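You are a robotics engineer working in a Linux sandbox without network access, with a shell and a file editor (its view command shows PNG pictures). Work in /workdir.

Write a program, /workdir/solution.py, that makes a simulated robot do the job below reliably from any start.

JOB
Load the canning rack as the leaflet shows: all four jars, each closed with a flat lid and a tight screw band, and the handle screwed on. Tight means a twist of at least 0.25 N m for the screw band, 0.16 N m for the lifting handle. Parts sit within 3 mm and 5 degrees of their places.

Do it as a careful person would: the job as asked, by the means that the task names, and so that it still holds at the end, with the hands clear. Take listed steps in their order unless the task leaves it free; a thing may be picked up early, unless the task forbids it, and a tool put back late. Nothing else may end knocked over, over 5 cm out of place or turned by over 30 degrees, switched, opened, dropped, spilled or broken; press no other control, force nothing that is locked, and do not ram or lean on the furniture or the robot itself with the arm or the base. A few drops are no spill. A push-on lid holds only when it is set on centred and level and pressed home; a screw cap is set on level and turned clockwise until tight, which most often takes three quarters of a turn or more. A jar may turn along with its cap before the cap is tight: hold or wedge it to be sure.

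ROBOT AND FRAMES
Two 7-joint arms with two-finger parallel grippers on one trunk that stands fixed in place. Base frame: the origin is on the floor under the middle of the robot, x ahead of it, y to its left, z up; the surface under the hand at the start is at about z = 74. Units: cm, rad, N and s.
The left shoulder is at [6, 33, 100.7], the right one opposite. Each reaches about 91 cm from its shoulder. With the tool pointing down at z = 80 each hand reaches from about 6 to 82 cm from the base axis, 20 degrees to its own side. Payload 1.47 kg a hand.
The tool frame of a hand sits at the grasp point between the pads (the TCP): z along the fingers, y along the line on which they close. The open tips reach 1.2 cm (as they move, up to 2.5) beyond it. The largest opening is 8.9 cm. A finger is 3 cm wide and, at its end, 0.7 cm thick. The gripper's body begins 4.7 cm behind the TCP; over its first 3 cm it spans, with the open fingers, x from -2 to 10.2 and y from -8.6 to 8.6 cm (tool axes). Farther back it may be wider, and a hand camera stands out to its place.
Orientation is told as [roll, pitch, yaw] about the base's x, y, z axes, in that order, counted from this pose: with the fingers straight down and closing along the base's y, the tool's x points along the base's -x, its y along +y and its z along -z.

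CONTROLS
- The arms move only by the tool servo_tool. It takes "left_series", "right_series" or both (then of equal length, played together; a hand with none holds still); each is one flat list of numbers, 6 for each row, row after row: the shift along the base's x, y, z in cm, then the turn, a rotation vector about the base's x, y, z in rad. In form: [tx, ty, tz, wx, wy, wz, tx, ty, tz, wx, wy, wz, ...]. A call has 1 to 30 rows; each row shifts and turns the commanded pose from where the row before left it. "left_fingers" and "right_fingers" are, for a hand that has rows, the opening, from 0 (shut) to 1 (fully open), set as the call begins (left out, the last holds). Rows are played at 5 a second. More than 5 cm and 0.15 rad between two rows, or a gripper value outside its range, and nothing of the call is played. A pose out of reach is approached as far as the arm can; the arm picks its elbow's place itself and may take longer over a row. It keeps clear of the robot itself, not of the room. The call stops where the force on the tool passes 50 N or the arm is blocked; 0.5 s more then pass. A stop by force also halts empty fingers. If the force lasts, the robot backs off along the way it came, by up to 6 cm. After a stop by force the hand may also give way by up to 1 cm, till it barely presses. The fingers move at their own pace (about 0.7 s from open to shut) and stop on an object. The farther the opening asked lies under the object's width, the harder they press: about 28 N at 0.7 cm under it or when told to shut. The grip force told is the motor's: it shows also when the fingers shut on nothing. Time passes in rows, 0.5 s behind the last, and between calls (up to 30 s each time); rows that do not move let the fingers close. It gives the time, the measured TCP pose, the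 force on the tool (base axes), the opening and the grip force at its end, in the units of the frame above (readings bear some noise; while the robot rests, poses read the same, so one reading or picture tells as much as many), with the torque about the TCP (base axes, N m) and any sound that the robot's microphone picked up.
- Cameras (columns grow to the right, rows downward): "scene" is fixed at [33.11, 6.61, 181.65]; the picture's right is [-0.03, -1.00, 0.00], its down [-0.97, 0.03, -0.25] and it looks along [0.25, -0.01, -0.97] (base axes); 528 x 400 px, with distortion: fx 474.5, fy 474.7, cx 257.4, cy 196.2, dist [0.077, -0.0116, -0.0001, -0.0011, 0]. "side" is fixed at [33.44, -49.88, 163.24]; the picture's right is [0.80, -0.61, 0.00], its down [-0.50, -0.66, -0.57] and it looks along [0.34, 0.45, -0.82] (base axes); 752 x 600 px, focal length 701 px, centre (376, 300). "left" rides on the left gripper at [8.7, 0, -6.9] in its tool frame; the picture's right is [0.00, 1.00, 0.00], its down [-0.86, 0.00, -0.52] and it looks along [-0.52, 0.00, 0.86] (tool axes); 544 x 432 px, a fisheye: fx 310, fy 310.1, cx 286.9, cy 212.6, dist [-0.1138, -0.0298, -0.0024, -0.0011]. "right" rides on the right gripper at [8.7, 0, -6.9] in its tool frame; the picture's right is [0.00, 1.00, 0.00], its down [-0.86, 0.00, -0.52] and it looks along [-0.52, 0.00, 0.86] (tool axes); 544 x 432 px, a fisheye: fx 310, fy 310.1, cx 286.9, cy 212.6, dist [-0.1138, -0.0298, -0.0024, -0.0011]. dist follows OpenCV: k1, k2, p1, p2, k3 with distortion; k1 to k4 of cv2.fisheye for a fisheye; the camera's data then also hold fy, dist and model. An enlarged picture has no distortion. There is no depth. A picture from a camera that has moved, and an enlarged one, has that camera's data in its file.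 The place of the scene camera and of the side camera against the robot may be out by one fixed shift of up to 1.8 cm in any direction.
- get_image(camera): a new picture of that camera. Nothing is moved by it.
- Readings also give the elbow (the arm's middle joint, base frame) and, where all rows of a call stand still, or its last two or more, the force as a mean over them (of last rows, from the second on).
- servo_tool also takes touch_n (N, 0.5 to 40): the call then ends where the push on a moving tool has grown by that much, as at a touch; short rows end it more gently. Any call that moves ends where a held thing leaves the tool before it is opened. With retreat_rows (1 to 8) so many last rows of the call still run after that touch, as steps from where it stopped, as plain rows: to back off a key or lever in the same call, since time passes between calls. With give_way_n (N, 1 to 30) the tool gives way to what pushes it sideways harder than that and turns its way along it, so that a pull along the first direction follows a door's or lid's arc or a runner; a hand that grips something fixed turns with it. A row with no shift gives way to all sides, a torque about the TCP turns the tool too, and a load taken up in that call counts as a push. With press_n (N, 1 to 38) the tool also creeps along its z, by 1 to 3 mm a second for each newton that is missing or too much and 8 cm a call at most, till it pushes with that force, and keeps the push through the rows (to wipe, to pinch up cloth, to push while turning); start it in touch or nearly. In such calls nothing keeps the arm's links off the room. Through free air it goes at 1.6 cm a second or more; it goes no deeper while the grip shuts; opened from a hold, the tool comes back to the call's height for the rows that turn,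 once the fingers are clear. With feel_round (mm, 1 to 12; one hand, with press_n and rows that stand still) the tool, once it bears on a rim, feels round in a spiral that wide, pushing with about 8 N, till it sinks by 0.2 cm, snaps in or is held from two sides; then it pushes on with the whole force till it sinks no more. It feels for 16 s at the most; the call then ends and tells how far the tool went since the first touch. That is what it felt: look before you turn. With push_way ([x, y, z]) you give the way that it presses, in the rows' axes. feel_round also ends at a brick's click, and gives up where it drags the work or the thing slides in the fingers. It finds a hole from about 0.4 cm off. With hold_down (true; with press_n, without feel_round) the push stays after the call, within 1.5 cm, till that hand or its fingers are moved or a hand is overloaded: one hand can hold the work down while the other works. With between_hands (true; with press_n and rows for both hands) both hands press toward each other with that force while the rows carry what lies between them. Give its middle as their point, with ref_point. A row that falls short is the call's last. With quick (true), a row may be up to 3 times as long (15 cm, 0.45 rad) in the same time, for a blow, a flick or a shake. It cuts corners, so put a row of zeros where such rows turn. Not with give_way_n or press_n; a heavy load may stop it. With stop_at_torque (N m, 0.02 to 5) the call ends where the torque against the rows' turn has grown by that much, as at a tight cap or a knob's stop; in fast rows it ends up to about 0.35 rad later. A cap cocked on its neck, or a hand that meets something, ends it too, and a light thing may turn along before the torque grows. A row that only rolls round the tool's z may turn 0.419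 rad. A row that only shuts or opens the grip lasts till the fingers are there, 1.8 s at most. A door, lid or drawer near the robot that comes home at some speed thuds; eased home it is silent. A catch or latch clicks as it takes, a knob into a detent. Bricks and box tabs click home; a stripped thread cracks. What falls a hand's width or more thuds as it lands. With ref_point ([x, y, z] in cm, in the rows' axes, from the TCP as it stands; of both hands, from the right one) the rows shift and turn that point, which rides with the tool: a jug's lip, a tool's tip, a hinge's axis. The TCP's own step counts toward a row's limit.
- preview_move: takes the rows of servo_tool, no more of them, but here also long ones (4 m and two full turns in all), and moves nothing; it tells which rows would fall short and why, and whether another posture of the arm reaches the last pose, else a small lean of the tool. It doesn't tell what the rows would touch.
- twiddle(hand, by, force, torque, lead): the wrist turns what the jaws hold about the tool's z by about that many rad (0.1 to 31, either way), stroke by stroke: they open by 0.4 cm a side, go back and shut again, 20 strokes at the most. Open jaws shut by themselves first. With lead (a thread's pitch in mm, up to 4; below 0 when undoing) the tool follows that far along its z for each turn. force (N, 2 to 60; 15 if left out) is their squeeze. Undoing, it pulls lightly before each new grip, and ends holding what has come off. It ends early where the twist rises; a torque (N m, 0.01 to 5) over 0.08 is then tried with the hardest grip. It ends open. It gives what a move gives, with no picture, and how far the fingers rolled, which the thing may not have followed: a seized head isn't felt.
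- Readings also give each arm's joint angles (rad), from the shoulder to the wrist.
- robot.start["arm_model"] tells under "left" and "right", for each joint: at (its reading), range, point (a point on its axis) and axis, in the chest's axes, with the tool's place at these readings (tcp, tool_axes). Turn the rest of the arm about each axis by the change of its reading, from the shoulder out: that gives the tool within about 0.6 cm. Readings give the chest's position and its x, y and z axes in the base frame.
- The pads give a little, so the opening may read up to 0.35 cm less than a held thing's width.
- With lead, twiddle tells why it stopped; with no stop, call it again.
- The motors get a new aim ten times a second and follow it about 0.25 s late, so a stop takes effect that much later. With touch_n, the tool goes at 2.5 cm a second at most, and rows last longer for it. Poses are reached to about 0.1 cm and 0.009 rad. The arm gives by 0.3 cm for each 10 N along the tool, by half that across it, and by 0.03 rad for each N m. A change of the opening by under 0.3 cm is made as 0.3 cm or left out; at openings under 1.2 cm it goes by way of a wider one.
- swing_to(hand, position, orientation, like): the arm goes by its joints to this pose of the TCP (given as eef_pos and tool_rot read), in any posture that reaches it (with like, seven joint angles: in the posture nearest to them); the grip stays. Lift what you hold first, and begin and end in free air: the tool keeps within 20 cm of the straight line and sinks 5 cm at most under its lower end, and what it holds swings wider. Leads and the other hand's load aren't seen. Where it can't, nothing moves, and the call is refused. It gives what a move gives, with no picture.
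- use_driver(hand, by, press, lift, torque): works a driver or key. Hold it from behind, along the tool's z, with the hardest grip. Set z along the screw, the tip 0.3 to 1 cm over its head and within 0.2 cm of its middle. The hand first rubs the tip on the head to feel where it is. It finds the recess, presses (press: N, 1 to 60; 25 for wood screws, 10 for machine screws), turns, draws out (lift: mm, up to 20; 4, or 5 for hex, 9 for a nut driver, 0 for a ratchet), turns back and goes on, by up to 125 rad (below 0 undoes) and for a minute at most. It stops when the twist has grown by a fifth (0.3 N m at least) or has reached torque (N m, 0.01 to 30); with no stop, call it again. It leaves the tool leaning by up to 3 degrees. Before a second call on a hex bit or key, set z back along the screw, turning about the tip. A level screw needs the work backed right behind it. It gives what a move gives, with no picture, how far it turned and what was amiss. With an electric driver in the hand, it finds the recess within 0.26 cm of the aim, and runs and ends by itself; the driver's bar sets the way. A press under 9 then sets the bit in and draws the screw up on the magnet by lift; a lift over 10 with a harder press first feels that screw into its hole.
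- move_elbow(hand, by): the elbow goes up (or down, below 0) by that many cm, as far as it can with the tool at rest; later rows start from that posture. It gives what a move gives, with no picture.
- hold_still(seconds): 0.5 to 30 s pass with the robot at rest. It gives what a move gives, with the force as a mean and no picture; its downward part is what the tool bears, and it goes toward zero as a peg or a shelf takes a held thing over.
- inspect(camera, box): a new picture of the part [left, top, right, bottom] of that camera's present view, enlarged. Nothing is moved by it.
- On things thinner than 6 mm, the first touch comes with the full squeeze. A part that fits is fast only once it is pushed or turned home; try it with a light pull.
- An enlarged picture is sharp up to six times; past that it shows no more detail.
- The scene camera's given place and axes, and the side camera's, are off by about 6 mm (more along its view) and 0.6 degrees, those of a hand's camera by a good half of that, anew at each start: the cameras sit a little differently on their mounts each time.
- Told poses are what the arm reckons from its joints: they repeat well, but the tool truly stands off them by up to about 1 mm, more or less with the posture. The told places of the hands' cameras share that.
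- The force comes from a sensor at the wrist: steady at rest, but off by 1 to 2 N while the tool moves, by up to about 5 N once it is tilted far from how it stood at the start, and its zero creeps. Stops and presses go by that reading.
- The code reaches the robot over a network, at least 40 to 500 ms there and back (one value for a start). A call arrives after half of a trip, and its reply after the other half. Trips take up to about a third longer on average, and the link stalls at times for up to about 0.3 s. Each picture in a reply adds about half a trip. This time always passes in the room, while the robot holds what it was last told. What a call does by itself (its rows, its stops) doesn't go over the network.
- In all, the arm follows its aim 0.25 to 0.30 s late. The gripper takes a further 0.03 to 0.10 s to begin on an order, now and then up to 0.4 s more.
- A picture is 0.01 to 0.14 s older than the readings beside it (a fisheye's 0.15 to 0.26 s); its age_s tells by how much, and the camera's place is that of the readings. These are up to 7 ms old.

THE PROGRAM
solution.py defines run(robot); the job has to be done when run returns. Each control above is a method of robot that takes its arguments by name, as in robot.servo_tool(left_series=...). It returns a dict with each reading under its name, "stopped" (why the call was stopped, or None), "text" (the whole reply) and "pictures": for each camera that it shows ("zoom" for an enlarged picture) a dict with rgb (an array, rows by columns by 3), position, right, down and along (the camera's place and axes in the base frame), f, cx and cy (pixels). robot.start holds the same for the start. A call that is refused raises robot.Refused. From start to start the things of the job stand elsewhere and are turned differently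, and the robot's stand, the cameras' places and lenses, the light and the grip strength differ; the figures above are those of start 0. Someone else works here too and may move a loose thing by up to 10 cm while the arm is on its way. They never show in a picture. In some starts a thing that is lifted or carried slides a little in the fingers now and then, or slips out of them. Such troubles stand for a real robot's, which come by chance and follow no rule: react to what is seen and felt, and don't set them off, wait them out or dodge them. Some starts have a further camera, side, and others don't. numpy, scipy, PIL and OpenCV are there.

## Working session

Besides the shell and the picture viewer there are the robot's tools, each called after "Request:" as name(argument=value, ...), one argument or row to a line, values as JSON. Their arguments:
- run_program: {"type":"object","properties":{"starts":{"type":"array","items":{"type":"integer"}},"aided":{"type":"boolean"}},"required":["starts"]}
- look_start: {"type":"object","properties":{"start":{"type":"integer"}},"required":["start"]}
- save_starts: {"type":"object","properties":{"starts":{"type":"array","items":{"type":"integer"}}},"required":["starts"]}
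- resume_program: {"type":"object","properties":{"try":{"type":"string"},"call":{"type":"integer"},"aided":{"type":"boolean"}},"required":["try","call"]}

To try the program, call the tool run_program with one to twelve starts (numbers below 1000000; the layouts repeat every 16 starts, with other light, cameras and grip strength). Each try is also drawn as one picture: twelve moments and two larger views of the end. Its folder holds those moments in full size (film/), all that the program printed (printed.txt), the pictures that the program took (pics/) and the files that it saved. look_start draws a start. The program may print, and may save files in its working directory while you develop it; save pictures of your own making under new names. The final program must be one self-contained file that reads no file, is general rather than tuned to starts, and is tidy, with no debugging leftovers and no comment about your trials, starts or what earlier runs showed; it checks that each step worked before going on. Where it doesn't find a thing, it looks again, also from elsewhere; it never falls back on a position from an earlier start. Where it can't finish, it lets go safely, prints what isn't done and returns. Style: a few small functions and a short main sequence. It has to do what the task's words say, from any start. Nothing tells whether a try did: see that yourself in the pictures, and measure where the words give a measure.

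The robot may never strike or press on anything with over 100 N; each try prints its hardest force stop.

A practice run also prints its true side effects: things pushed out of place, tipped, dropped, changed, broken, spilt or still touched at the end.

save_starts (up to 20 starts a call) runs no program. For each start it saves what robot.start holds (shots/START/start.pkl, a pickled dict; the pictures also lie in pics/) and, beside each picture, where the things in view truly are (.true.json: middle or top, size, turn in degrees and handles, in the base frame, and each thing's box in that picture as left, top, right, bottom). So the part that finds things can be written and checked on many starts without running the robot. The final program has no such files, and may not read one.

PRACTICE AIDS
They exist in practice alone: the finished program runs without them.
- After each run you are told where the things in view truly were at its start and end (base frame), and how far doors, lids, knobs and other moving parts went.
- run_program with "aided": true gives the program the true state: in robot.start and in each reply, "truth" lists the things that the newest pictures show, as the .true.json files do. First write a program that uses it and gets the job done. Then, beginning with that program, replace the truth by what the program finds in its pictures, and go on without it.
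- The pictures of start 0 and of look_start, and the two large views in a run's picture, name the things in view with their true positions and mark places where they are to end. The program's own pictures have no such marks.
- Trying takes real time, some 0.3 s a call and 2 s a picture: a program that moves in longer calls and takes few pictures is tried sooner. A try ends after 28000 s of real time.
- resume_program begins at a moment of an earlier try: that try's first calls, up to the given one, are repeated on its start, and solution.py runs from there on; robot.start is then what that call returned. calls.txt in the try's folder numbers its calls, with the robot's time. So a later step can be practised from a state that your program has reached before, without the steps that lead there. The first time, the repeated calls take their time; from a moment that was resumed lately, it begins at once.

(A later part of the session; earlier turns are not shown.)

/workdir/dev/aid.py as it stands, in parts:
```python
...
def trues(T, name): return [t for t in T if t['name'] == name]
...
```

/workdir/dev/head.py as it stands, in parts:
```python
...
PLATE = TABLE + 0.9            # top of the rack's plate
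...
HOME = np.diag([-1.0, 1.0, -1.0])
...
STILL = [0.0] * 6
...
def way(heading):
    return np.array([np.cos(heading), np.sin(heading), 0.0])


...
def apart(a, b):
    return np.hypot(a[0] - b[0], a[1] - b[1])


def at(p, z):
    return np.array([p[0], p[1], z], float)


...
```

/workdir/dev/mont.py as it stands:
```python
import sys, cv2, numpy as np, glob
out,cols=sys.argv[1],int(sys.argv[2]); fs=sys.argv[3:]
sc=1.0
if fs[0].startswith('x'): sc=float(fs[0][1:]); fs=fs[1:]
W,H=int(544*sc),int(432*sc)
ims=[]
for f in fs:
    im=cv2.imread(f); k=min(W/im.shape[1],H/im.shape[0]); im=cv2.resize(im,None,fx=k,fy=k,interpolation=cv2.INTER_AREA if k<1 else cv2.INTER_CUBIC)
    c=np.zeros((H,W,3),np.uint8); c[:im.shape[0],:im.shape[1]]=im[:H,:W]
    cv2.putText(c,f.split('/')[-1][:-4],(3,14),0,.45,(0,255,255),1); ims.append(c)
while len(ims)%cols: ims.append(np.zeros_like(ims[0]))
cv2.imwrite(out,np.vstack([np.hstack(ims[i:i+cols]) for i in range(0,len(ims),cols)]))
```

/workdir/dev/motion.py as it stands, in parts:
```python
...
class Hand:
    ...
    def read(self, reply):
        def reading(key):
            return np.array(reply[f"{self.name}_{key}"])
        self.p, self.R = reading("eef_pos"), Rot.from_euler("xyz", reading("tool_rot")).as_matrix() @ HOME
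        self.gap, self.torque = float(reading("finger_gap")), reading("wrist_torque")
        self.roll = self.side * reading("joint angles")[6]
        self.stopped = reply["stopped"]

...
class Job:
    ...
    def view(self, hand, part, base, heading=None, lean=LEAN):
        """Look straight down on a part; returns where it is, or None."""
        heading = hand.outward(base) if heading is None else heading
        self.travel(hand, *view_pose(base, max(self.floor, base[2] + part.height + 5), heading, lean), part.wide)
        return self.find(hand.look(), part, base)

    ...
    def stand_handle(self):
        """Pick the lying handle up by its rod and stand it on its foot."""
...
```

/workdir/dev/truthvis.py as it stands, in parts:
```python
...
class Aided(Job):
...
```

Request:
resume_program(
  try="023_start19",
  call=459,
  aided=true,
)

```text
start 19: the program ran to its end; ended at 844 s after 19 calls; force stops 0; side effects: none; picture: runs/025_start19/film.png
truly, at the start (base frame, cm): canning rack middle [67.7, 5.4, 75.4], turned 4.0 degrees; canning jar middle [37.5, -6.3, 77.3], turned -167.0 degrees; flat lid middle [48.3, 12.1, 76.2], turned -90.0 degrees; canning jar middle [69.1, 23.8, 77.3], turned -21.0 degrees; flat lid middle [48.3, 4.1, 76.2], turned -90.0 degrees; canning jar middle [80.8, 27.8, 77.3], turned -42.0 degrees; flat lid middle [48.3, -3.9, 76.2], turned -90.0 degrees; canning jar middle [56.8, 21.3, 77.3], turned 169.0 degrees; flat lid middle [48.3, -11.9, 76.2], turned -90.0 degrees; screw band middle [90.3, -35.4, 74.7], turned 18.0 degrees; screw band middle [51.8, -21.3, 74.7], turned 97.0 degrees; screw band middle [71.9, -18.2, 74.7], turned 98.0 degrees; screw band middle [74.4, -26.7, 74.7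], turned 70.0 degrees; lifting handle middle [59.4, -38.7, 75.7], turned 3.0 degrees; lid stand middle [48.3, 0.1, 75.0], turned -90.0 degrees
truly, at the end (base frame, cm): canning rack middle [66.7, 5.6, 75.4], turned -13.0 degrees; canning jar middle [63.0, 11.1, 78.2], turned -113.0 degrees; flat lid middle [72.2, 9.1, 81.5], turned 66.0 degrees; canning jar middle [70.3, 0.1, 78.2], turned -167.0 degrees; flat lid middle [70.3, 0.0, 81.5], turned 148.0 degrees; canning jar middle [72.2, 9.1, 78.2], turned 91.0 degrees; flat lid middle [61.1, 2.0, 81.5], turned 65.0 degrees; canning jar middle [61.1, 2.0, 78.2], turned -66.0 degrees; flat lid middle [63.1, 11.2, 81.5], turned -42.0 degrees; screw band middle [63.0, 11.1, 81.2], turned -16.0 degrees; screw band middle [61.1, 2.0, 81.2], turned 161.0 degrees; screw band middle [70.3, 0.1, 81.2], turned -86.0 degrees; screw band middle [72.2, 9.1, 81.2], turned 145.0 degrees; lifting handle middle [55.8, -36.8, 75.7], turned 59.0 degrees; lid stand middle [48.3, 0.1, 75.0], turned -90.0 degrees; canning salt box middle [100.0, -60.0, 82.5], turned -96.0 degrees
3 handle (array([ 64.54, -38.43,  75.7 ]), array([ 52.76, -39.05,  75.7 ])) 0 right
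0 [ 61.1  -38.61  82.17] 1.01 [2.4, 0.1, -2.0] (array([-0.86,  0.1 ,  2.15]), [59.4, -38.8, 80.6], 92)
2 [ 61.07 -38.62  87.06] 1.01 [2.1, -0.2, -1.1] (array([ 2.47, -0.41,  9.09]), [59.3, -38.3, 77.8], 105)
   !! 17 servo_tool stopped in row 1 (right hand): the held thing left the tool; the commanded pose is now the measured one
4 [ 61.1  -38.63  87.01] 0.0 [2.2, 0.2, -1.0] (array([ 0.32, -2.  , 12.42]), [55.9, -36.8, 75.7], 92)
```

```bash
cd /workdir; ls runs/025_start19/pics | grep png | tr '\n' ' '; python dev/mont.py v/a.png 3 $(ls runs/025_start19/pics/*right.png | tail -4) $(ls runs/025_start19/pics/*side.png | tail -3 | head -2)
```

```text
515_scene.png 517_scene.png 521_right.png 526_side.png 527_right.png 529_side.png 530_right.png 532_side.png 533_right.png 
```

View /workdir/v/a.png

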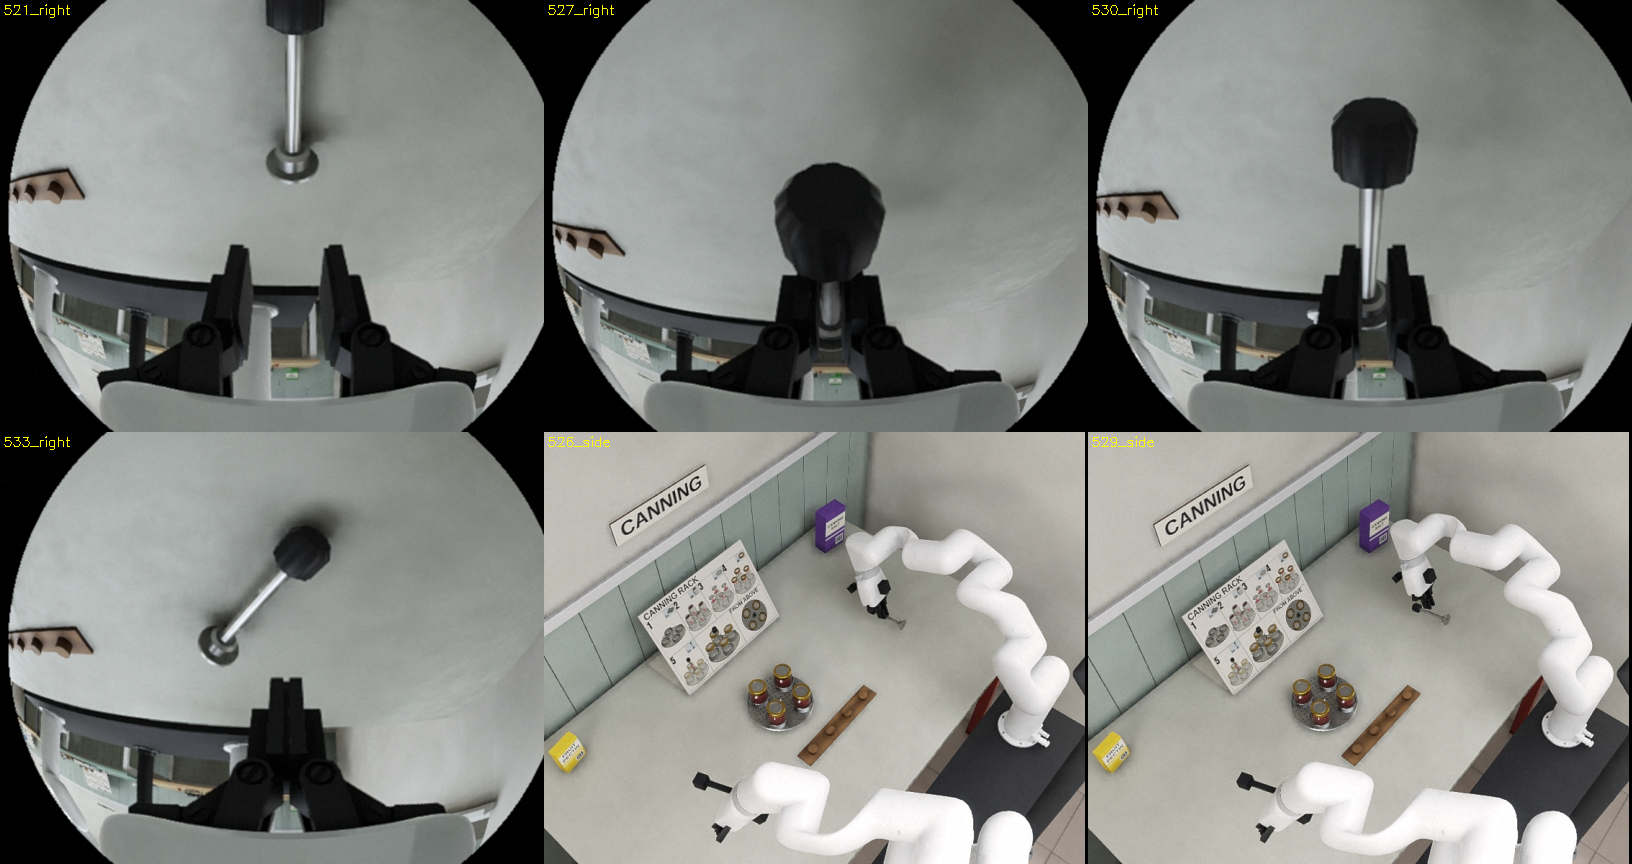

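```bash
cd /workdir; cat > dev/x2.py <<'E'
def run(robot):
    job = Aided(robot); job.hands[0].parked = True; job.stand = np.array([52.6, 1.]), np.array([51.5, -31.])
    T = job.spy.get_image(camera='scene')['truth']; job.rack = at(trues(T, 'canning rack')[0]['centre'], PLATE); job.hdir = way(np.radians(trues(T, 'lifting handle')[0]['yaw']))
    real = Hand.play
    def play(self, rows, gap=None, **how):
        g = self.gap; ok = real(self, rows, gap, **how)
        if abs(self.gap - 1) < .4 or abs(g - 1) < .4:
            r = job.spy.get_image(camera='side'); job.spy.get_image(camera='right'); t = trues(r['truth'], 'lifting handle')
            print(len(rows), self.p, Rot.from_matrix(self.R @ HOME).as_euler('xyz'), self.gap, t and (self.R.T @ (t[0]['centre'] - self.p), t[0]['centre'], t[0]['tilt']))
        return ok
    Hand.play = play
    try: job.stand_handle()
    except SystemExit: pass
E
cat dev/head.py dev/motion.py dev/aid.py dev/truthvis.py dev/x2.py > solution.py;  sed -n 425,430p runs/023_start24/calls.txt | tr '\n' ';'
```

```text
425 801.7 s servo_tool;426 804.2 s servo_tool;427 806.1 s servo_tool;428 808.6 s swing_to;429 808.7 s get_image;430 809.9 s servo_tool;
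```

Request:
resume_program(
  try="023_start24",
  call=428,
  aided=true,
)

```text
start 24: the program ran to its end; ended at 840 s after 25 calls; force stops 0; side effects: none; picture: runs/026_start24/film.png
truly, at the start (base frame, cm): canning rack middle [69.6, -6.1, 75.4], turned -82.0 degrees; canning jar middle [65.8, 10.8, 77.3], turned 148.0 degrees; flat lid middle [52.5, -2.7, 76.2], turned -92.0 degrees; canning jar middle [56.1, 23.0, 77.3], turned -11.0 degrees; flat lid middle [52.2, -10.7, 76.2], turned -92.0 degrees; canning jar middle [86.2, 20.6, 77.3], turned -97.0 degrees; flat lid middle [51.9, -18.7, 76.2], turned -92.0 degrees; canning jar middle [76.0, 18.3, 77.3], turned -29.0 degrees; flat lid middle [51.6, -26.7, 76.2], turned -92.0 degrees; screw band middle [76.4, -23.5, 74.7], turned 144.0 degrees; screw band middle [87.1, -41.2, 74.7], turned 59.0 degrees; screw band middle [42.6, -8.0, 74.7], turned 75.0 degrees; screw band middle [59.0, -35.3, 74.7], turned 86.0 degrees; lifting handle middle [67.7, -27.8, 75.7], turned -104.0 degrees; lid stand middle [52.0, -14.7, 75.0], turned -92.0 degrees
truly, at the end (base frame, cm): canning rack middle [68.5, -5.6, 75.4], turned -105.0 degrees; canning jar middle [62.8, -9.0, 78.2], turned -72.0 degrees; flat lid middle [71.9, -11.4, 81.5], turned 122.0 degrees; canning jar middle [65.1, 0.0, 78.2], turned 62.0 degrees; flat lid middle [62.8, -9.1, 81.5], turned 44.0 degrees; canning jar middle [74.2, -2.2, 78.2], turned 113.0 degrees; flat lid middle [65.1, 0.0, 81.5], turned -6.0 degrees; canning jar middle [71.9, -11.4, 78.2], turned 177.0 degrees; flat lid middle [74.2, -2.2, 81.5], turned 150.0 degrees; screw band middle [62.8, -9.0, 81.2], turned -146.0 degrees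; screw band middle [74.2, -2.2, 81.2], turned -122.0 degrees; screw band middle [65.1, 0.0, 81.2], turned 68.0 degrees; screw band middle [71.9, -11.4, 81.2], turned -125.0 degrees; lifting handle middle [66.0, -32.0, 80.7], turned 179.0 degrees; lid stand middle [52.0, -14.7, 75.0], turned -92.0 degrees; leaflet middle [98.0, -12.0, 87.3], turned -93.0 degrees
3 handle (array([ 66.45, -32.8 ,  75.7 ]), array([ 69.31, -21.35,  75.7 ])) 0 right
1 [ 67.27 -29.45  77.27] [ 0.   -0.45  1.32] 1.01 (array([-0.85, -0.01,  2.16]), [67.7, -27.8, 75.7], 92)
31 [ 64.42 -32.01  84.83] [ 0.01  1.15 -3.11] 1.01 (array([-0.81,  0.02,  2.2 ]), [66.1, -32.0, 83.2], 0)
20 [ 64.37 -32.02  82.25] [ 0.01  1.15 -3.12] 1.01 (array([-0.75,  0.01,  2.12]), [66.0, -32.0, 80.7], 0)
1 [ 64.36 -32.02  82.25] [ 0.01  1.15 -3.12] 5.44 (array([-0.75,  0.01,  2.13]), [66.0, -32.0, 80.7], 0)
25 stood [ 66.   -32.    74.05] [ 66. -32.  74.]
```

```bash
cd /workdir; cat > /tmp/m.py <<'E'
import pickle, numpy as np, glob
np.set_printoptions(precision=2,suppress=True,linewidth=200)
H={'canning jar':6.6,'flat lid':.4,'screw band':1.4,'lifting handle':13.3}; D={k:[] for k in H}
for f in sorted(glob.glob('runs/02[23]_*/log.pkl')):
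    L=pickle.load(open(f,'rb')); out=[]
    for p in L:
        for u in p['use']:
            if u[0] in('find','held'):
                c=[t for t in p['truth'] if t['name']==u[1]]
                if not c: continue
                t=min(c,key=lambda t:np.linalg.norm(np.array(t['centre'])-[0,0,H[u[1]]/2]-u[2])); d=np.array(t['centre'])-[0,0,H[u[1]]/2]-u[2]
                if u[0]=='held': D[u[1]].append(np.r_[d,t['tilt']])
                elif np.hypot(*d[:2])>1.2: out.append((p['n'],u[1],d[:2].round(1).tolist()))
    print(f[5:-8],out[:4])
for k,v in D.items():
    v=np.array(v); print(k,len(v),'mean',v.mean(0),'sd',v.std(0),'max',abs(v).max(0))
E
python /tmp/m.py
```

```text
022_start1 []
022_start10 []
022_start4 []
022_start6 []
023_start16 []
023_start18 []
023_start19 []
023_start21 []
023_start23 []
023_start24 [(443, 'lifting handle', [-2.0, 3.2])]
023_start25 []
023_start27 []
023_start28 []
023_start29 []
023_start30 []
023_start31 []
canning jar 70 mean [ 0.   -0.01 -0.02  0.27] sd [0.06 0.07 0.07 0.44] max [0.13 0.2  0.38 1.  ]
flat lid 65 mean [ 0.   -0.01  0.02  1.03] sd [0.06 0.09 0.04 0.74] max [0.21 0.25 0.11 4.  ]
screw band 64 mean [ 0.02 -0.02  0.02  0.25] sd [0.06 0.09 0.05 0.43] max [0.21 0.19 0.29 1.  ]
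lifting handle 12 mean [ 0.   -0.03 -0.05  0.42] sd [0.07 0.09 0.08 0.64] max [0.12 0.18 0.3  2.  ]
```

```bash
cd /workdir; cat > dev/vis1.py <<'E'

# ---------------------------------------------------------------- seeing

class View:
    """A picture and its camera, put right by the small shift and turn of the camera's mount."""

    def __init__(self, picture, mount=STILL):
        axes = np.array([picture["right"], picture["down"], picture["along"]], float)
        self.picture = picture
        self.position = picture["position"] + np.array(mount[:3]) @ axes
        self.axes = Rot.from_rotvec(mount[3:]).as_matrix().T @ axes

    def project(self, points):
        lens = self.picture
        x, y, z = np.moveaxis((points - self.position) @ self.axes.T, -1, 0)
        k, off = lens.get("dist", [0] * 5), np.hypot(x, y) + 1e-9
        if lens.get("model") == "fisheye":
            angle = np.minimum(np.arctan2(off, z), 1.2)
            scale = angle * np.polyval([*k[3::-1], 1], angle ** 2) / off
            u, v = x * scale, y * scale
        else:
            u, v = x / z, y / z
            r2 = np.minimum(u * u + v * v, 2)
            scale = np.polyval([k[4], k[1], k[0], 1], r2)
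            u, v = (u * scale + 2 * k[2] * u * v + k[3] * (r2 + 2 * u * u),
                    v * scale + 2 * k[3] * u * v + k[2] * (r2 + 2 * v * v))
        return np.stack([lens["f"] * u + lens["cx"], lens.get("fy", lens["f"]) * v + lens["cy"]], -1)

    def colours(self, points):
        """The colours seen at a two-dimensional array of points."""
        pixels = self.project(points).astype(np.float32)
        return cv2.remap(self.picture["rgb"], pixels, None, cv2.INTER_CUBIC).astype(np.float32)


def level_grid(centre, half, step):
    """Points of a level square round the centre, rows along x and columns along y."""
    count = round(half / step)
    i, j = np.mgrid[-count:count + 1, -count:count + 1] * step
    return centre + np.stack([i, j, 0 * i], -1)


def peaks(score, grid, spacing, least):
    """Places and values of the local maxima of a score over a grid, the best first."""
    tops = (score == maximum_filter(score, spacing)) & (score > least)
    tops[[0, -1]] = tops[:, [0, -1]] = False
    i, j = np.nonzero(tops)
    places, values = grid[i, j], score[i, j]
    for axis, (di, dj) in enumerate(np.eye(2, dtype=int)):
        before, after = score[i - di, j - dj], score[i + di, j + dj]
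        places[:, axis] += (grid[1, 0, 0] - grid[0, 0, 0]) * (after - before) / (2 * (2 * values - before - after) + 1e-9)
    order = np.argsort(-values)
    return places[order], values[order]


def roundness(colours, radius):
    """For each pixel, how well the edges at that many pixels from it run round it (-1 to 1)."""
    image = cv2.GaussianBlur(np.sqrt(colours), (0, 0), 1.0)
    slope = sum(unit * part for unit, part in zip((1, 1j), np.gradient(image, axis=(0, 1))))
    field = (slope ** 2).sum(-1) / ((abs(slope) ** 2).sum(-1) + 0.02)
    i, j = np.mgrid[-int(radius) - 2:int(radius) + 3, -int(radius) - 2:int(radius) + 3]
    ring = np.maximum(1.2 - abs(np.hypot(i, j) - radius), 0)
    kernel = ring * np.exp(2j * np.arctan2(j, i)) / ring.sum()
    return sum(cv2.filter2D(f(field).astype(np.float32), -1, f(kernel), borderType=cv2.BORDER_CONSTANT) for f in (np.real, np.imag))


def rack_outline(view, guess, reach):
    """The rack's middle by the edge of its plate, and how clearly that shows."""
    grid = level_grid(at(guess, PLATE), reach + 11, 0.15)
    places, values = peaks(roundness(view.colours(grid), 10.2 / 0.15), grid, 15, 0.0)
    return places[0], values[0]


def rack_dots(view, middle):
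    """Match the plate's grid of holes: the rack's middle and turn, the holes' grid steps and their places."""
    grid = level_grid(middle, 10, 0.05)
    spot = cv2.GaussianBlur(np.float32(np.hypot(*np.mgrid[-9:10, -9:10]) > 4.4), (0, 0), 1.0)
    score = np.pad(cv2.matchTemplate(np.log(view.colours(grid).mean(-1) + 10), spot, cv2.TM_CCOEFF_NORMED), 9)
    dots = peaks(score, grid, 11, 0.85)[0]
    z = (dots - middle) @ [1, 1j, 0]
    yaws = np.arange(0, np.pi / 2, 0.01)
    local = z * np.exp(-1j * yaws[:, None]) / PITCH
    waves = np.array([np.exp(2j * np.pi * f(local)).sum(-1) for f in (np.real, np.imag)])
    best = np.argmax(abs(waves).sum(0))
    local = local[best] - np.angle(waves[:, best]) @ [1, 1j] / (2 * np.pi)
    good = abs(local - np.round(local)) < 0.2
    steps, z = np.round(local[good]), z[good]
    if good.sum() < max(10, 0.6 * len(dots)):
        return None
    yaw = np.angle(np.vdot(steps - steps.mean(), z))
    shift = np.mean(z - PITCH * np.exp(1j * yaw) * steps)
    return middle + [shift.real, shift.imag, 0], yaw, steps, dots[good]
E
cat > dev/data.py <<'E'
import pickle, glob, cv2, numpy as np
np.set_printoptions(precision=2,suppress=True,linewidth=200)
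RUNS=sorted(f[5:-8] for f in glob.glob('runs/02[23]_*/log.pkl'))
def load(run):
    L=pickle.load(open(f'runs/{run}/log.pkl','rb'))
    return L
def dec(p):
    q=dict(p); q['rgb']=cv2.imdecode(p['rgb'],1); return q
def trues(T,name): return [t for t in T if t['name']==name]
def uses(p,kind): return [u for u in p['use'] if u[0]==kind]
def montage(ims,cols,out='v/a.png'):
    ims=[np.clip(i,0,255).astype(np.uint8) for i in ims]
    while len(ims)%cols: ims.append(np.zeros_like(ims[0]))
    cv2.imwrite(out,np.vstack([np.hstack(ims[i:i+cols]) for i in range(0,len(ims),cols)])[...,::-1])
E
cat > /tmp/t1.py <<'E'
import sys,time; sys.path.insert(0,'dev')
from data import *
exec(open('dev/head.py').read()); PITCH=1.245; exec(open('dev/vis1.py').read())
rng=np.random.default_rng(0)
for run in RUNS:
    L=load(run); R=[]; t0=time.time()
    for p in L:
        if p['cam']=='scene' or not (uses(p,'rack') or uses(p,'calib')): continue
        t=trues(p['truth'],'canning rack')[0]; c=at(t['centre'],PLATE); v=View(dec(p))
        m,s=rack_outline(v,c+rng.uniform(-7,7,3),12); d=rack_dots(v,m)
        R.append([s,apart(m,c),*( [np.nan]*2+[0] if d is None else [apart(d[0],m),(np.degrees(d[1])-t['yaw']+45)%90-45,len(d[2])])])
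    R=np.array(R); print(run,len(R),'score min/med %.2f %.2f'%(R[:,0].min(),np.median(R[:,0])),'err %.2f'%R[:,1].max(),'dots-outline %.2f'%np.nanmax(R[:,2]),'yaw %.1f'%np.nanmax(abs(R[:,3])),'n',np.sort(R[:,4])[:4],np.median(R[:,4]),'%.2fs'%((time.time()-t0)/len(R)))
E
python /tmp/t1.py
```

```text
022_start1 55 score min/med 0.31 0.46 err 27.01 dots-outline 0.71 yaw 0.8 n [ 0. 14. 24. 32.] 63.0 0.06s
022_start10 49 score min/med 0.36 0.45 err 10.90 dots-outline 0.76 yaw 0.3 n [0. 0. 0. 0.] 51.0 0.05s
022_start4 50 score min/med 0.34 0.42 err 19.80 dots-outline 0.82 yaw 0.7 n [ 0.  0. 26. 27.] 62.5 0.05s
022_start6 50 score min/med 0.28 0.38 err 15.71 dots-outline 0.85 yaw 1.1 n [ 0.  0. 11. 11.] 40.0 0.04s
023_start16 51 score min/med 0.31 0.41 err 14.95 dots-outline 0.78 yaw 0.8 n [ 0. 12. 12. 13.] 66.0 0.06s
023_start18 50 score min/med 0.29 0.39 err 29.06 dots-outline 0.83 yaw 0.7 n [ 0.  0.  0. 15.] 45.5 0.05s
023_start19 46 score min/med 0.31 0.42 err 13.48 dots-outline 0.60 yaw 0.7 n [16. 16. 27. 28.] 65.0 0.05s
023_start21 54 score min/med 0.30 0.41 err 27.82 dots-outline 0.82 yaw 0.6 n [0. 0. 0. 0.] 57.0 0.05s
023_start23 47 score min/med 0.28 0.40 err 27.15 dots-outline 0.83 yaw 0.6 n [0. 0. 0. 0.] 61.0 0.05s
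023_start24 45 score min/med 0.24 0.42 err 29.77 dots-outline 0.71 yaw 0.6 n [ 0. 13. 21. 24.] 63.0 0.05s
023_start25 53 score min/med 0.25 0.38 err 13.65 dots-outline 0.82 yaw 0.7 n [ 0. 12. 13. 14.] 62.0 0.05s
023_start27 50 score min/med 0.32 0.44 err 28.47 dots-outline 0.77 yaw 0.8 n [ 0. 10. 19. 20.] 52.0 0.05s
023_start28 44 score min/med 0.30 0.44 err 8.50 dots-outline 0.77 yaw 1.0 n [30. 32. 32. 32.] 65.5 0.05s
023_start29 52 score min/med 0.26 0.35 err 29.28 dots-outline 0.75 yaw 0.7 n [0. 0. 0. 0.] 35.5 0.05s
023_start30 60 score min/med 0.31 0.41 err 14.45 dots-outline 0.81 yaw 0.6 n [ 0.  0. 10. 11.] 59.0 0.05s
023_start31 53 score min/med 0.33 0.42 err 27.21 dots-outline 0.72 yaw 0.6 n [ 0. 24. 29. 33.] 62.0 0.05s
```

```bash
cd /workdir; cat > /tmp/t2.py <<'E'
import sys,time; sys.path.insert(0,'dev')
from data import *
exec(open('dev/head.py').read()); PITCH=1.245; exec(open('dev/vis1.py').read())
ims=[]
for run,idx in (('023_start29',(3,13,25,61)),('022_start6',(7,19,40,-5)),('023_start21',(2,16,-14,-4))):
    L=load(run)
    for i in idx:
        p=L[i]; t=trues(p['truth'],'canning rack')[0]; c=at(t['centre'],PLATE); v=View(dec(p))
        g=level_grid(c,12,.06); ims.append(v.colours(g)[::-1,::-1])
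montage(ims,4)
E
python /tmp/t2.py
```

```text
(no output)
```

View /workdir/v/a.png

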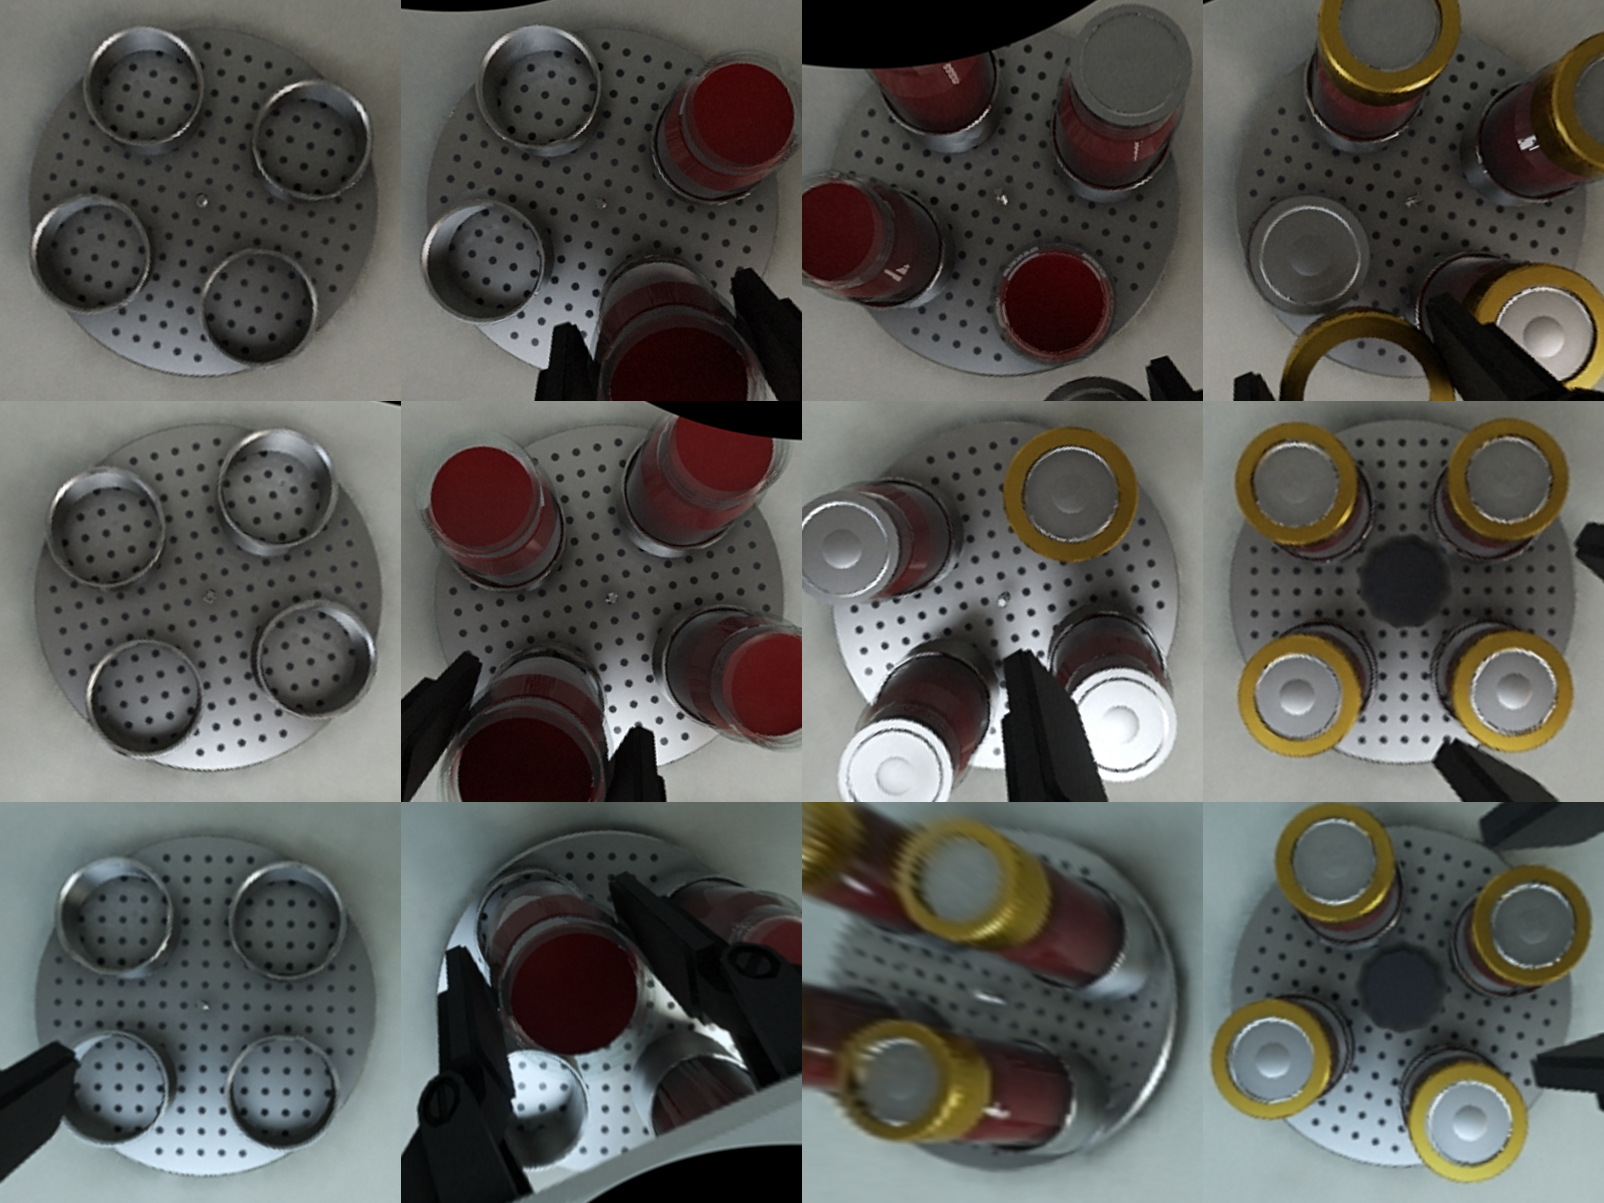

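```bash
cd /workdir; python - <<'E'
s=open('dev/vis1.py').read()
s=s[:s.index('def rack_outline')]+'''def hole_grid(view, guess):
    """Match the rack's grid of holes: its middle and turn, the holes' steps in the grid and their places."""
    grid = level_grid(at(guess, PLATE), 21, 0.06)
    colours = view.colours(grid)
    spot = cv2.GaussianBlur(np.float32(np.hypot(*np.mgrid[-8:9, -8:9]) > 3.7), (0, 0), 0.9)
    holes = peaks(np.pad(cv2.matchTemplate(np.log(colours.mean(-1) + 10), spot, cv2.TM_CCOEFF_NORMED), 8), grid, 9, 0.85)[0]
    if len(holes) < 15:
        return None
    z = holes @ [1, 1j, 0]
    yaws = np.arange(0, np.pi / 2, 0.01)
    turned = z * np.exp(-1j * yaws[:, None]) / PITCH
    waves = np.array([np.exp(2j * np.pi * f(turned)).sum(-1) for f in (np.real, np.imag)])
    best = np.argmax(abs(waves).sum(0))
    steps = turned[best] - np.angle(waves[:, best]) @ [1, 1j] / (2 * np.pi)
    good = abs(steps - np.round(steps)) < 0.2
    if good.sum() < 15:
        return None
    steps, z = np.round(steps[good]), z[good]
    yaw = np.angle(np.vdot(steps - steps.mean(), z - z.mean()))
    nodes = np.round(np.median(steps.real)) + 1j * np.round(np.median(steps.imag)) + [1, 1j] @ np.mgrid[-7:8, -7:8].reshape(2, -1)
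    middles = z.mean() + PITCH * np.exp(1j * yaw) * (nodes - steps.mean())
    pixels = [(f(middles) - grid[0, 0, k]) / 0.12 for k, f in enumerate((np.real, np.imag))]
    score = map_coordinates(roundness(colours[::2, ::2], 10.3 / 0.12), pixels, order=1)
    score -= 0.04 * (abs(steps - nodes[:, None]) > 7.65).sum(-1)
    node = np.argmax(score)
    hole_grid.info = np.sort(score)[-2:], np.sort(abs(steps - nodes[node]))[-3:]
    return np.array([middles[node].real, middles[node].imag, PLATE]), yaw, steps - nodes[node], holes[good]
'''
open('dev/vis1.py','w').write(s)
E
cat > /tmp/t1.py <<'E'
import sys,time; sys.path.insert(0,'dev')
from data import *
exec(open('dev/head.py').read()); PITCH=1.245; exec(open('dev/vis1.py').read())
rng=np.random.default_rng(0); far=[]
for run in RUNS:
    L=load(run); R=[]; t0=time.time(); bad=[]
    for i,p in enumerate(L):
        if p['cam']=='scene' or not (uses(p,'rack') or uses(p,'calib')): continue
        t=trues(p['truth'],'canning rack')[0]; c=at(t['centre'],PLATE); v=View(dec(p))
        d=hole_grid(v,c+rng.uniform(-7,7,3)); tag=[u[1][:7] for u in p['use'] if u[0]=='held']
        if d is None: bad.append((i,tag)); continue
        sc=hole_grid.info[0]; far+=list(hole_grid.info[1].round(2))
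        R.append([sc[1],sc[1]-sc[0],apart(d[0],c),(np.degrees(d[1])-t['yaw']+45)%90-45,len(d[2])])
        if R[-1][2]>.8: bad.append((i,tag,np.round(R[-1],2)))
    R=np.array(R); print(run,len(R),'score min/med %.2f %.2f'%(R[:,0].min(),np.median(R[:,0])),'margin %.2f'%R[:,1].min(),'err %.2f'%R[:,2].max(),'yaw %.1f'%np.nanmax(abs(R[:,3])),'n',np.sort(R[:,4])[:2],np.median(R[:,4]),'%.2fs'%((time.time()-t0)/len(R)),bad)
print(np.unique(far,return_counts=True))
E
python /tmp/t1.py | cut -c1-330
```

```text
022_start1 54 score min/med 0.16 0.30 margin 0.01 err 0.93 yaw 0.8 n [29. 35.] 61.0 0.13s [(8, [], array([ 0.59,  0.33,  0.83, -0.09, 91.  ])), (13, ['canning']), (19, ['canning'], array([ 0.3 ,  0.05,  0.84, -0.03, 29.  ])), (31, ['flat li'], array([ 0.24,  0.08,  0.81, -0.1 , 54.  ])), (63, [], array([ 0.26,  0.21,  0.91, -0.4
022_start10 48 score min/med 0.25 0.34 margin 0.01 err 1.74 yaw 0.6 n [19. 25.] 48.5 0.11s [(16, ['canning']), (70, ['lifting'], array([ 0.35,  0.1 ,  1.38,  0.04, 35.  ])), (80, [], array([ 0.33,  0.01,  1.74,  0.01, 53.  ]))]
022_start4 50 score min/med 0.05 0.31 margin 0.01 err 3.72 yaw 0.8 n [26. 33.] 61.5 0.10s [(16, ['canning'], array([ 0.25,  0.01,  1.09, -0.19, 26.  ])), (19, ['canning'], array([ 0.17,  0.03,  3.72, -0.7 , 38.  ])), (50, ['screw b'], array([ 0.05,  0.02,  1.21, -0.5 , 33.  ])), (71, ['lifting'], array([ 0.29,  0.06,  1.27,  0.2
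022_start6 50 score min/med 0.15 0.31 margin 0.00 err 2.54 yaw 1.1 n [20. 21.] 59.0 0.10s [(10, ['canning'], array([ 0.33,  0.1 ,  1.45,  1.09, 20.  ])), (19, ['canning'], array([ 0.16,  0.06,  2.54,  0.86, 43.  ])), (61, [], array([ 0.34,  0.2 ,  0.82,  0.19, 54.  ])), (62, [], array([ 0.34,  0.2 ,  0.84,  0.03, 54.  ])), (63, 
023_start16 51 score min/med 0.18 0.30 margin 0.00 err 1.28 yaw 0.8 n [19. 32.] 62.0 0.10s [(49, [], array([ 0.18,  0.01,  0.98,  0.53, 53.  ])), (50, [], array([ 0.2 ,  0.02,  0.98,  0.56, 56.  ])), (51, [], array([ 0.19,  0.01,  0.98,  0.54, 56.  ])), (68, [], array([ 0.2 ,  0.01,  1.28,  0.51, 57.  ])), (74, ['lifting'], arra
023_start18 49 score min/med 0.18 0.31 margin 0.01 err 2.71 yaw 0.7 n [32. 35.] 59.0 0.09s [(13, ['canning'], array([ 0.24,  0.04,  1.42, -0.03, 56.  ])), (16, ['canning']), (19, ['canning'], array([ 0.19,  0.07,  2.71, -0.17, 38.  ]))]
023_start19 46 score min/med 0.17 0.32 margin 0.00 err 1.51 yaw 0.7 n [16. 24.] 62.5 0.09s [(54, [], array([ 0.29,  0.04,  1.51, -0.  , 52.  ])), (56, [], array([ 0.28,  0.  ,  1.47, -0.09, 51.  ]))]
023_start21 54 score min/med 0.13 0.34 margin 0.00 err 1.22 yaw 0.6 n [17. 20.] 61.0 0.09s [(10, ['canning'], array([ 0.34,  0.02,  1.22,  0.32, 17.  ]))]
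023_start23 47 score min/med 0.06 0.31 margin 0.03 err 0.50 yaw 0.8 n [21. 28.] 64.0 0.09s []
023_start24 45 score min/med 0.17 0.31 margin 0.01 err 1.54 yaw 0.6 n [21. 33.] 63.0 0.09s [(13, ['canning'], array([ 0.47,  0.06,  1.24, -0.12, 21.  ])), (43, ['screw b'], array([ 0.24,  0.02,  1.41, -0.03, 45.  ])), (64, ['screw b'], array([ 0.22,  0.01,  1.54,  0.1 , 40.  ]))]
023_start25 53 score min/med 0.15 0.29 margin 0.01 err 1.23 yaw 0.7 n [18. 32.] 63.0 0.10s [(13, ['canning'], array([ 0.42,  0.05,  1.17,  0.2 , 18.  ])), (44, ['screw b'], array([ 0.27,  0.08,  1.23, -0.24, 42.  ]))]
023_start27 50 score min/med 0.07 0.29 margin 0.00 err 2.10 yaw 0.7 n [23. 23.] 48.5 0.10s [(6, [], array([ 0.65,  0.34,  1.03, -0.37, 90.  ])), (7, [], array([ 0.58,  0.25,  0.81, -0.5 , 73.  ])), (10, ['canning'], array([ 0.19,  0.02,  1.95, -0.35, 23.  ])), (16, ['canning'], array([ 0.41,  0.07,  2.1 , -0.63, 23.  ])), (51, [
023_start28 44 score min/med 0.15 0.29 margin 0.01 err 1.49 yaw 1.0 n [29. 37.] 63.5 0.10s [(70, [], array([ 0.21,  0.05,  1.49,  0.39, 55.  ]))]
023_start29 51 score min/med 0.14 0.24 margin 0.00 err 5.60 yaw 0.7 n [17. 26.] 42.0 0.09s [(13, ['canning'], array([ 0.2 ,  0.02,  1.68,  0.5 , 47.  ])), (16, ['canning']), (19, ['canning'], array([ 0.16,  0.07,  0.99,  0.15, 64.  ])), (22, ['flat li'], array([ 0.17,  0.  ,  0.81,  0.42, 35.  ])), (28, ['flat li'], array([ 0.18
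023_start30 60 score min/med 0.15 0.34 margin 0.05 err 0.49 yaw 0.7 n [19. 24.] 60.5 0.10s []
023_start31 53 score min/med 0.01 0.29 margin 0.01 err 1.07 yaw 0.6 n [19. 30.] 62.0 0.10s [(37, [], array([ 0.26,  0.02,  1.  ,  0.17, 51.  ])), (38, [], array([ 0.27,  0.02,  1.03,  0.11, 53.  ])), (39, [], array([ 0.26,  0.04,  1.07,  0.1 , 55.  ])), (40, [], array([ 0.05,  0.04,  0.95, -0.06, 62.  ])), (41, [], array([ 0.11,
(array([ 4.  ,  4.12,  5.  ,  5.1 ,  5.39,  5.66,  5.83,  6.  ,  6.08,  6.32,  6.4 ,  7.  ,  7.07,  7.21,  7.28,  7.62,  7.81,  8.06,  8.25,  8.54, 13.04, 13.6 , 13.89, 13.93, 14.14, 14.32, 14.87,
       15.52, 15.81, 16.  , 16.12, 16.16, 16.4 , 16.49, 16.64, 17.  , 17.03, 17.12, 17.2 , 17.26, 17.46, 17.49, 17.69, 17.72, 17.8 , 17.89, 18.  , 18.03, 18.11, 18.25, 18.36, 18.38, 18.44, 18.6 ,
       18.68, 18.79, 18.87, 18.97, 19.03, 19.1 , 19.21, 19.24, 19.31, 19.42, 19.65, 19.7 , 19.72, 19.8 , 20.12, 20.22, 20.25, 20.4 , 20.52, 20.59, 20.62, 20.81, 20.88, 21.02, 21.1 , 21.19, 21.21,
       21.26, 21.38, 21.4 , 21.47, 21.54, 21.59, 21.63, 21.93, 21.95, 22.02, 22.14, 22.2 , 22.36, 22.47, 22.63, 22.67, 22.8 , 23.02, 23.26, 23.32, 23.35, 23.43, 24.08, 24.19, 24.21, 24.33, 24.76,
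       25.  , 25.5 , 25.55, 25.94, 26.17, 27.02]), array([   1,    6,   31,   39,   10,    3,    4,   12,   47,   24,    8,   21,   70,    6, 1840,   47,    1,    1,    3,    1,    2,    1,    1,    3,    1,    1,    2,    1,    3,    4,    8,    1,
          1,    3,    5,    1,    3,    2,    4,    3,    3,    1,    1,    2,    1,    1,    1,    8,    6,    2,    4,    6,    4,    1,    2,   10,    5,    1,    2,    1,    1,    4,    2,    2,
          2,    6,    4,    1,    5,    1,    4,    2,    1,    8,    1,    7,    1,    4,    3,    5,    2,    5,    1,    1,    7,    2,    2,    1,    1,    2,    2,    1,    1,    3,    6,    1,
          5,    1,    1,    1,    1,    1,    1,    4,    1,    1,    2,    1,    1,    1,    1,    1,    1,    1]))
```

```bash
cd /workdir; cat >> dev/vis1.py <<'E'


def calibrate(pictures, guess):
    """Work out how a hand's camera sits on its mount from views of the rack's holes."""
    views = [View(picture) for picture in pictures]
    grids = [hole_grid(view, guess) for view in views]
    if any(grid is None or apart(grid[0], grids[0][0]) > 2.5 for grid in grids):
        return None
    middle, yaw = grids[0][:2]

    def misfit(x):
        errors = [x[:3] / 0.3, x[3:6] / 0.006]
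        for view, (_, own_yaw, steps, holes) in zip(views, grids):
            z = PITCH * steps * np.exp(1j * (x[8] + np.pi / 2 * np.round((own_yaw - yaw) * 2 / np.pi)))
            model = np.c_[x[6] + z.real, x[7] + z.imag, np.full(len(z), PLATE)]
            errors.append((View(view.picture, x[:6]).project(model) - view.project(holes)).ravel() / 3)
        return np.concatenate(errors)
    fit = least_squares(misfit, np.r_[STILL, middle[:2], yaw], loss="soft_l1", x_scale=[1, 1, 1, .02, .02, .02, 1, 1, .02])
    calibrate.info = fit
    return fit.x[:6]
E
cat > /tmp/t3.py <<'E'
import sys,time; sys.path.insert(0,'dev')
from data import *
exec(open('dev/head.py').read()); PITCH=float(sys.argv[1]); exec(open('dev/vis1.py').read())
M={}; E=[]
for run in RUNS:
    L=load(run); t=trues(L[0]['truth'],'canning rack')[0]; c=at(t['centre'],PLATE); s=run
    for h in ('left','right'):
        m=calibrate([dec(p) for p in L if uses(p,'calib') and p['cam']==h],c); M[run,h]=m; f=calibrate.info
        E.append(f.x[6:8]-c[:2]); s+=f' {m[:3]} {(m[3:]*1000).round()} err {f.x[6:8]-c[:2]} rms {3*np.sqrt(np.mean(f.fun[6:]**2)):.2f}'
    if len(sys.argv)>2: print(s)
print(PITCH,np.mean([m for m in M.values()],0)*[1,1,1,1e3,1e3,1e3],np.std([m for m in M.values()],0)*[1,1,1,1e3,1e3,1e3],np.mean(E,0),np.std(E,0))
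pickle.dump(M,open('dev/mounts.pkl','wb'))
E
python /tmp/t3.py 1.245 v
```

```text
022_start1 [ 0.58  0.14 -0.37] [ 1.  9. -7.] err [ 0.03 -0.08] rms 0.42 [-0.14 -0.31 -0.59] [ 2. -1. -2.] err [0.01 0.1 ] rms 0.20
022_start10 [-0.16 -0.08 -0.72] [ 1. -5.  1.] err [ 0.18 -0.06] rms 0.18 [-0.08  0.07 -0.14] [-0. -0. -2.] err [0.07 0.14] rms 0.17
022_start4 [ 0.09 -0.32  0.67] [-0.  3. -1.] err [ 0.15 -0.03] rms 0.19 [0.06 0.03 0.07] [-1.  0.  1.] err [0.11 0.1 ] rms 0.19
022_start6 [-0.49  0.01  0.59] [-4. -1.  4.] err [0.17 0.06] rms 0.28 [0.13 0.04 0.24] [0. 1. 2.] err [0.18 0.16] rms 0.17
023_start16 [-0.24 -0.27  0.01] [ 1. -1.  1.] err [-0.07 -0.07] rms 0.15 [-0.09 -0.01  0.41] [ 3.  3. -1.] err [-0.11 -0.08] rms 0.19
023_start18 [-0.21  0.18  0.67] [-4. -2. -1.] err [-0.05 -0.1 ] rms 0.25 [ 0.09  0.02 -0.31] [ 2. -1. -1.] err [-0.04 -0.03] rms 0.19
023_start19 [ 0.11  0.26 -0.41] [-2.  2. -1.] err [0.16 0.07] rms 0.17 [ 0.06  0.14 -0.38] [-3.  0. -3.] err [0.02 0.02] rms 0.19
023_start21 [ 0.11  0.02 -0.2 ] [ 1. -2.  3.] err [-0.08  0.01] rms 0.22 [-0.45 -0.1   0.23] [-2.  0. -3.] err [0.03 0.07] rms 0.26
023_start23 [-0.17 -0.1   0.12] [-0. -2. -0.] err [-0.01 -0.17] rms 0.30 [-0.16  0.16  0.05] [  2.   7. -23.] err [-0.16 -0.02] rms 0.42
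023_start24 [0.13 0.08 0.41] [-3.  2. -3.] err [ 0.05 -0.08] rms 0.27 [ 0.15  0.32 -0.37] [-1.  3.  3.] err [-0.01 -0.15] rms 0.22
023_start25 [-0.03  0.23  0.42] [ -2.  10. -12.] err [-0.04 -0.13] rms 0.36 [ 0.08 -0.07  0.17] [-0.  4. -1.] err [ 0.08 -0.09] rms 0.18
023_start27 [ 0.53 -0.2   0.  ] [ 2.  9. -2.] err [0.2  0.02] rms 0.20 [-0.1   0.19 -0.26] [-1. -3.  2.] err [ 0.16 -0.1 ] rms 0.21
023_start28 [0.45 0.04 0.06] [-0.  1.  0.] err [0.07 0.01] rms 0.15 [ 0.28  0.09 -0.48] [-0.  2. -3.] err [0.05 0.08] rms 0.21
023_start29 [-0.21 -0.14 -0.07] [ 2.  2. -2.] err [-0.03 -0.11] rms 0.21 [-0.06 -0.29  0.75] [ 1. -2.  1.] err [-0.02  0.  ] rms 0.25
023_start30 [ 0.06 -0.23  0.29] [ 1.  1. -1.] err [0.13 0.02] rms 0.12 [0.01 0.02 0.29] [-1.  3.  1.] err [0.1  0.11] rms 0.17
023_start31 [ 0.03 -0.23 -0.33] [1. 5. 1.] err [-0.  0.] rms 0.28 [ 0.29  0.2  -0.29] [-0. -3.  9.] err [ 0.13 -0.12] rms 0.47
1.245 [ 0.02 -0.    0.02 -0.14  1.47 -1.22] [0.24 0.18 0.39 1.87 3.53 5.13] [ 0.05 -0.01] [0.09 0.09]
```

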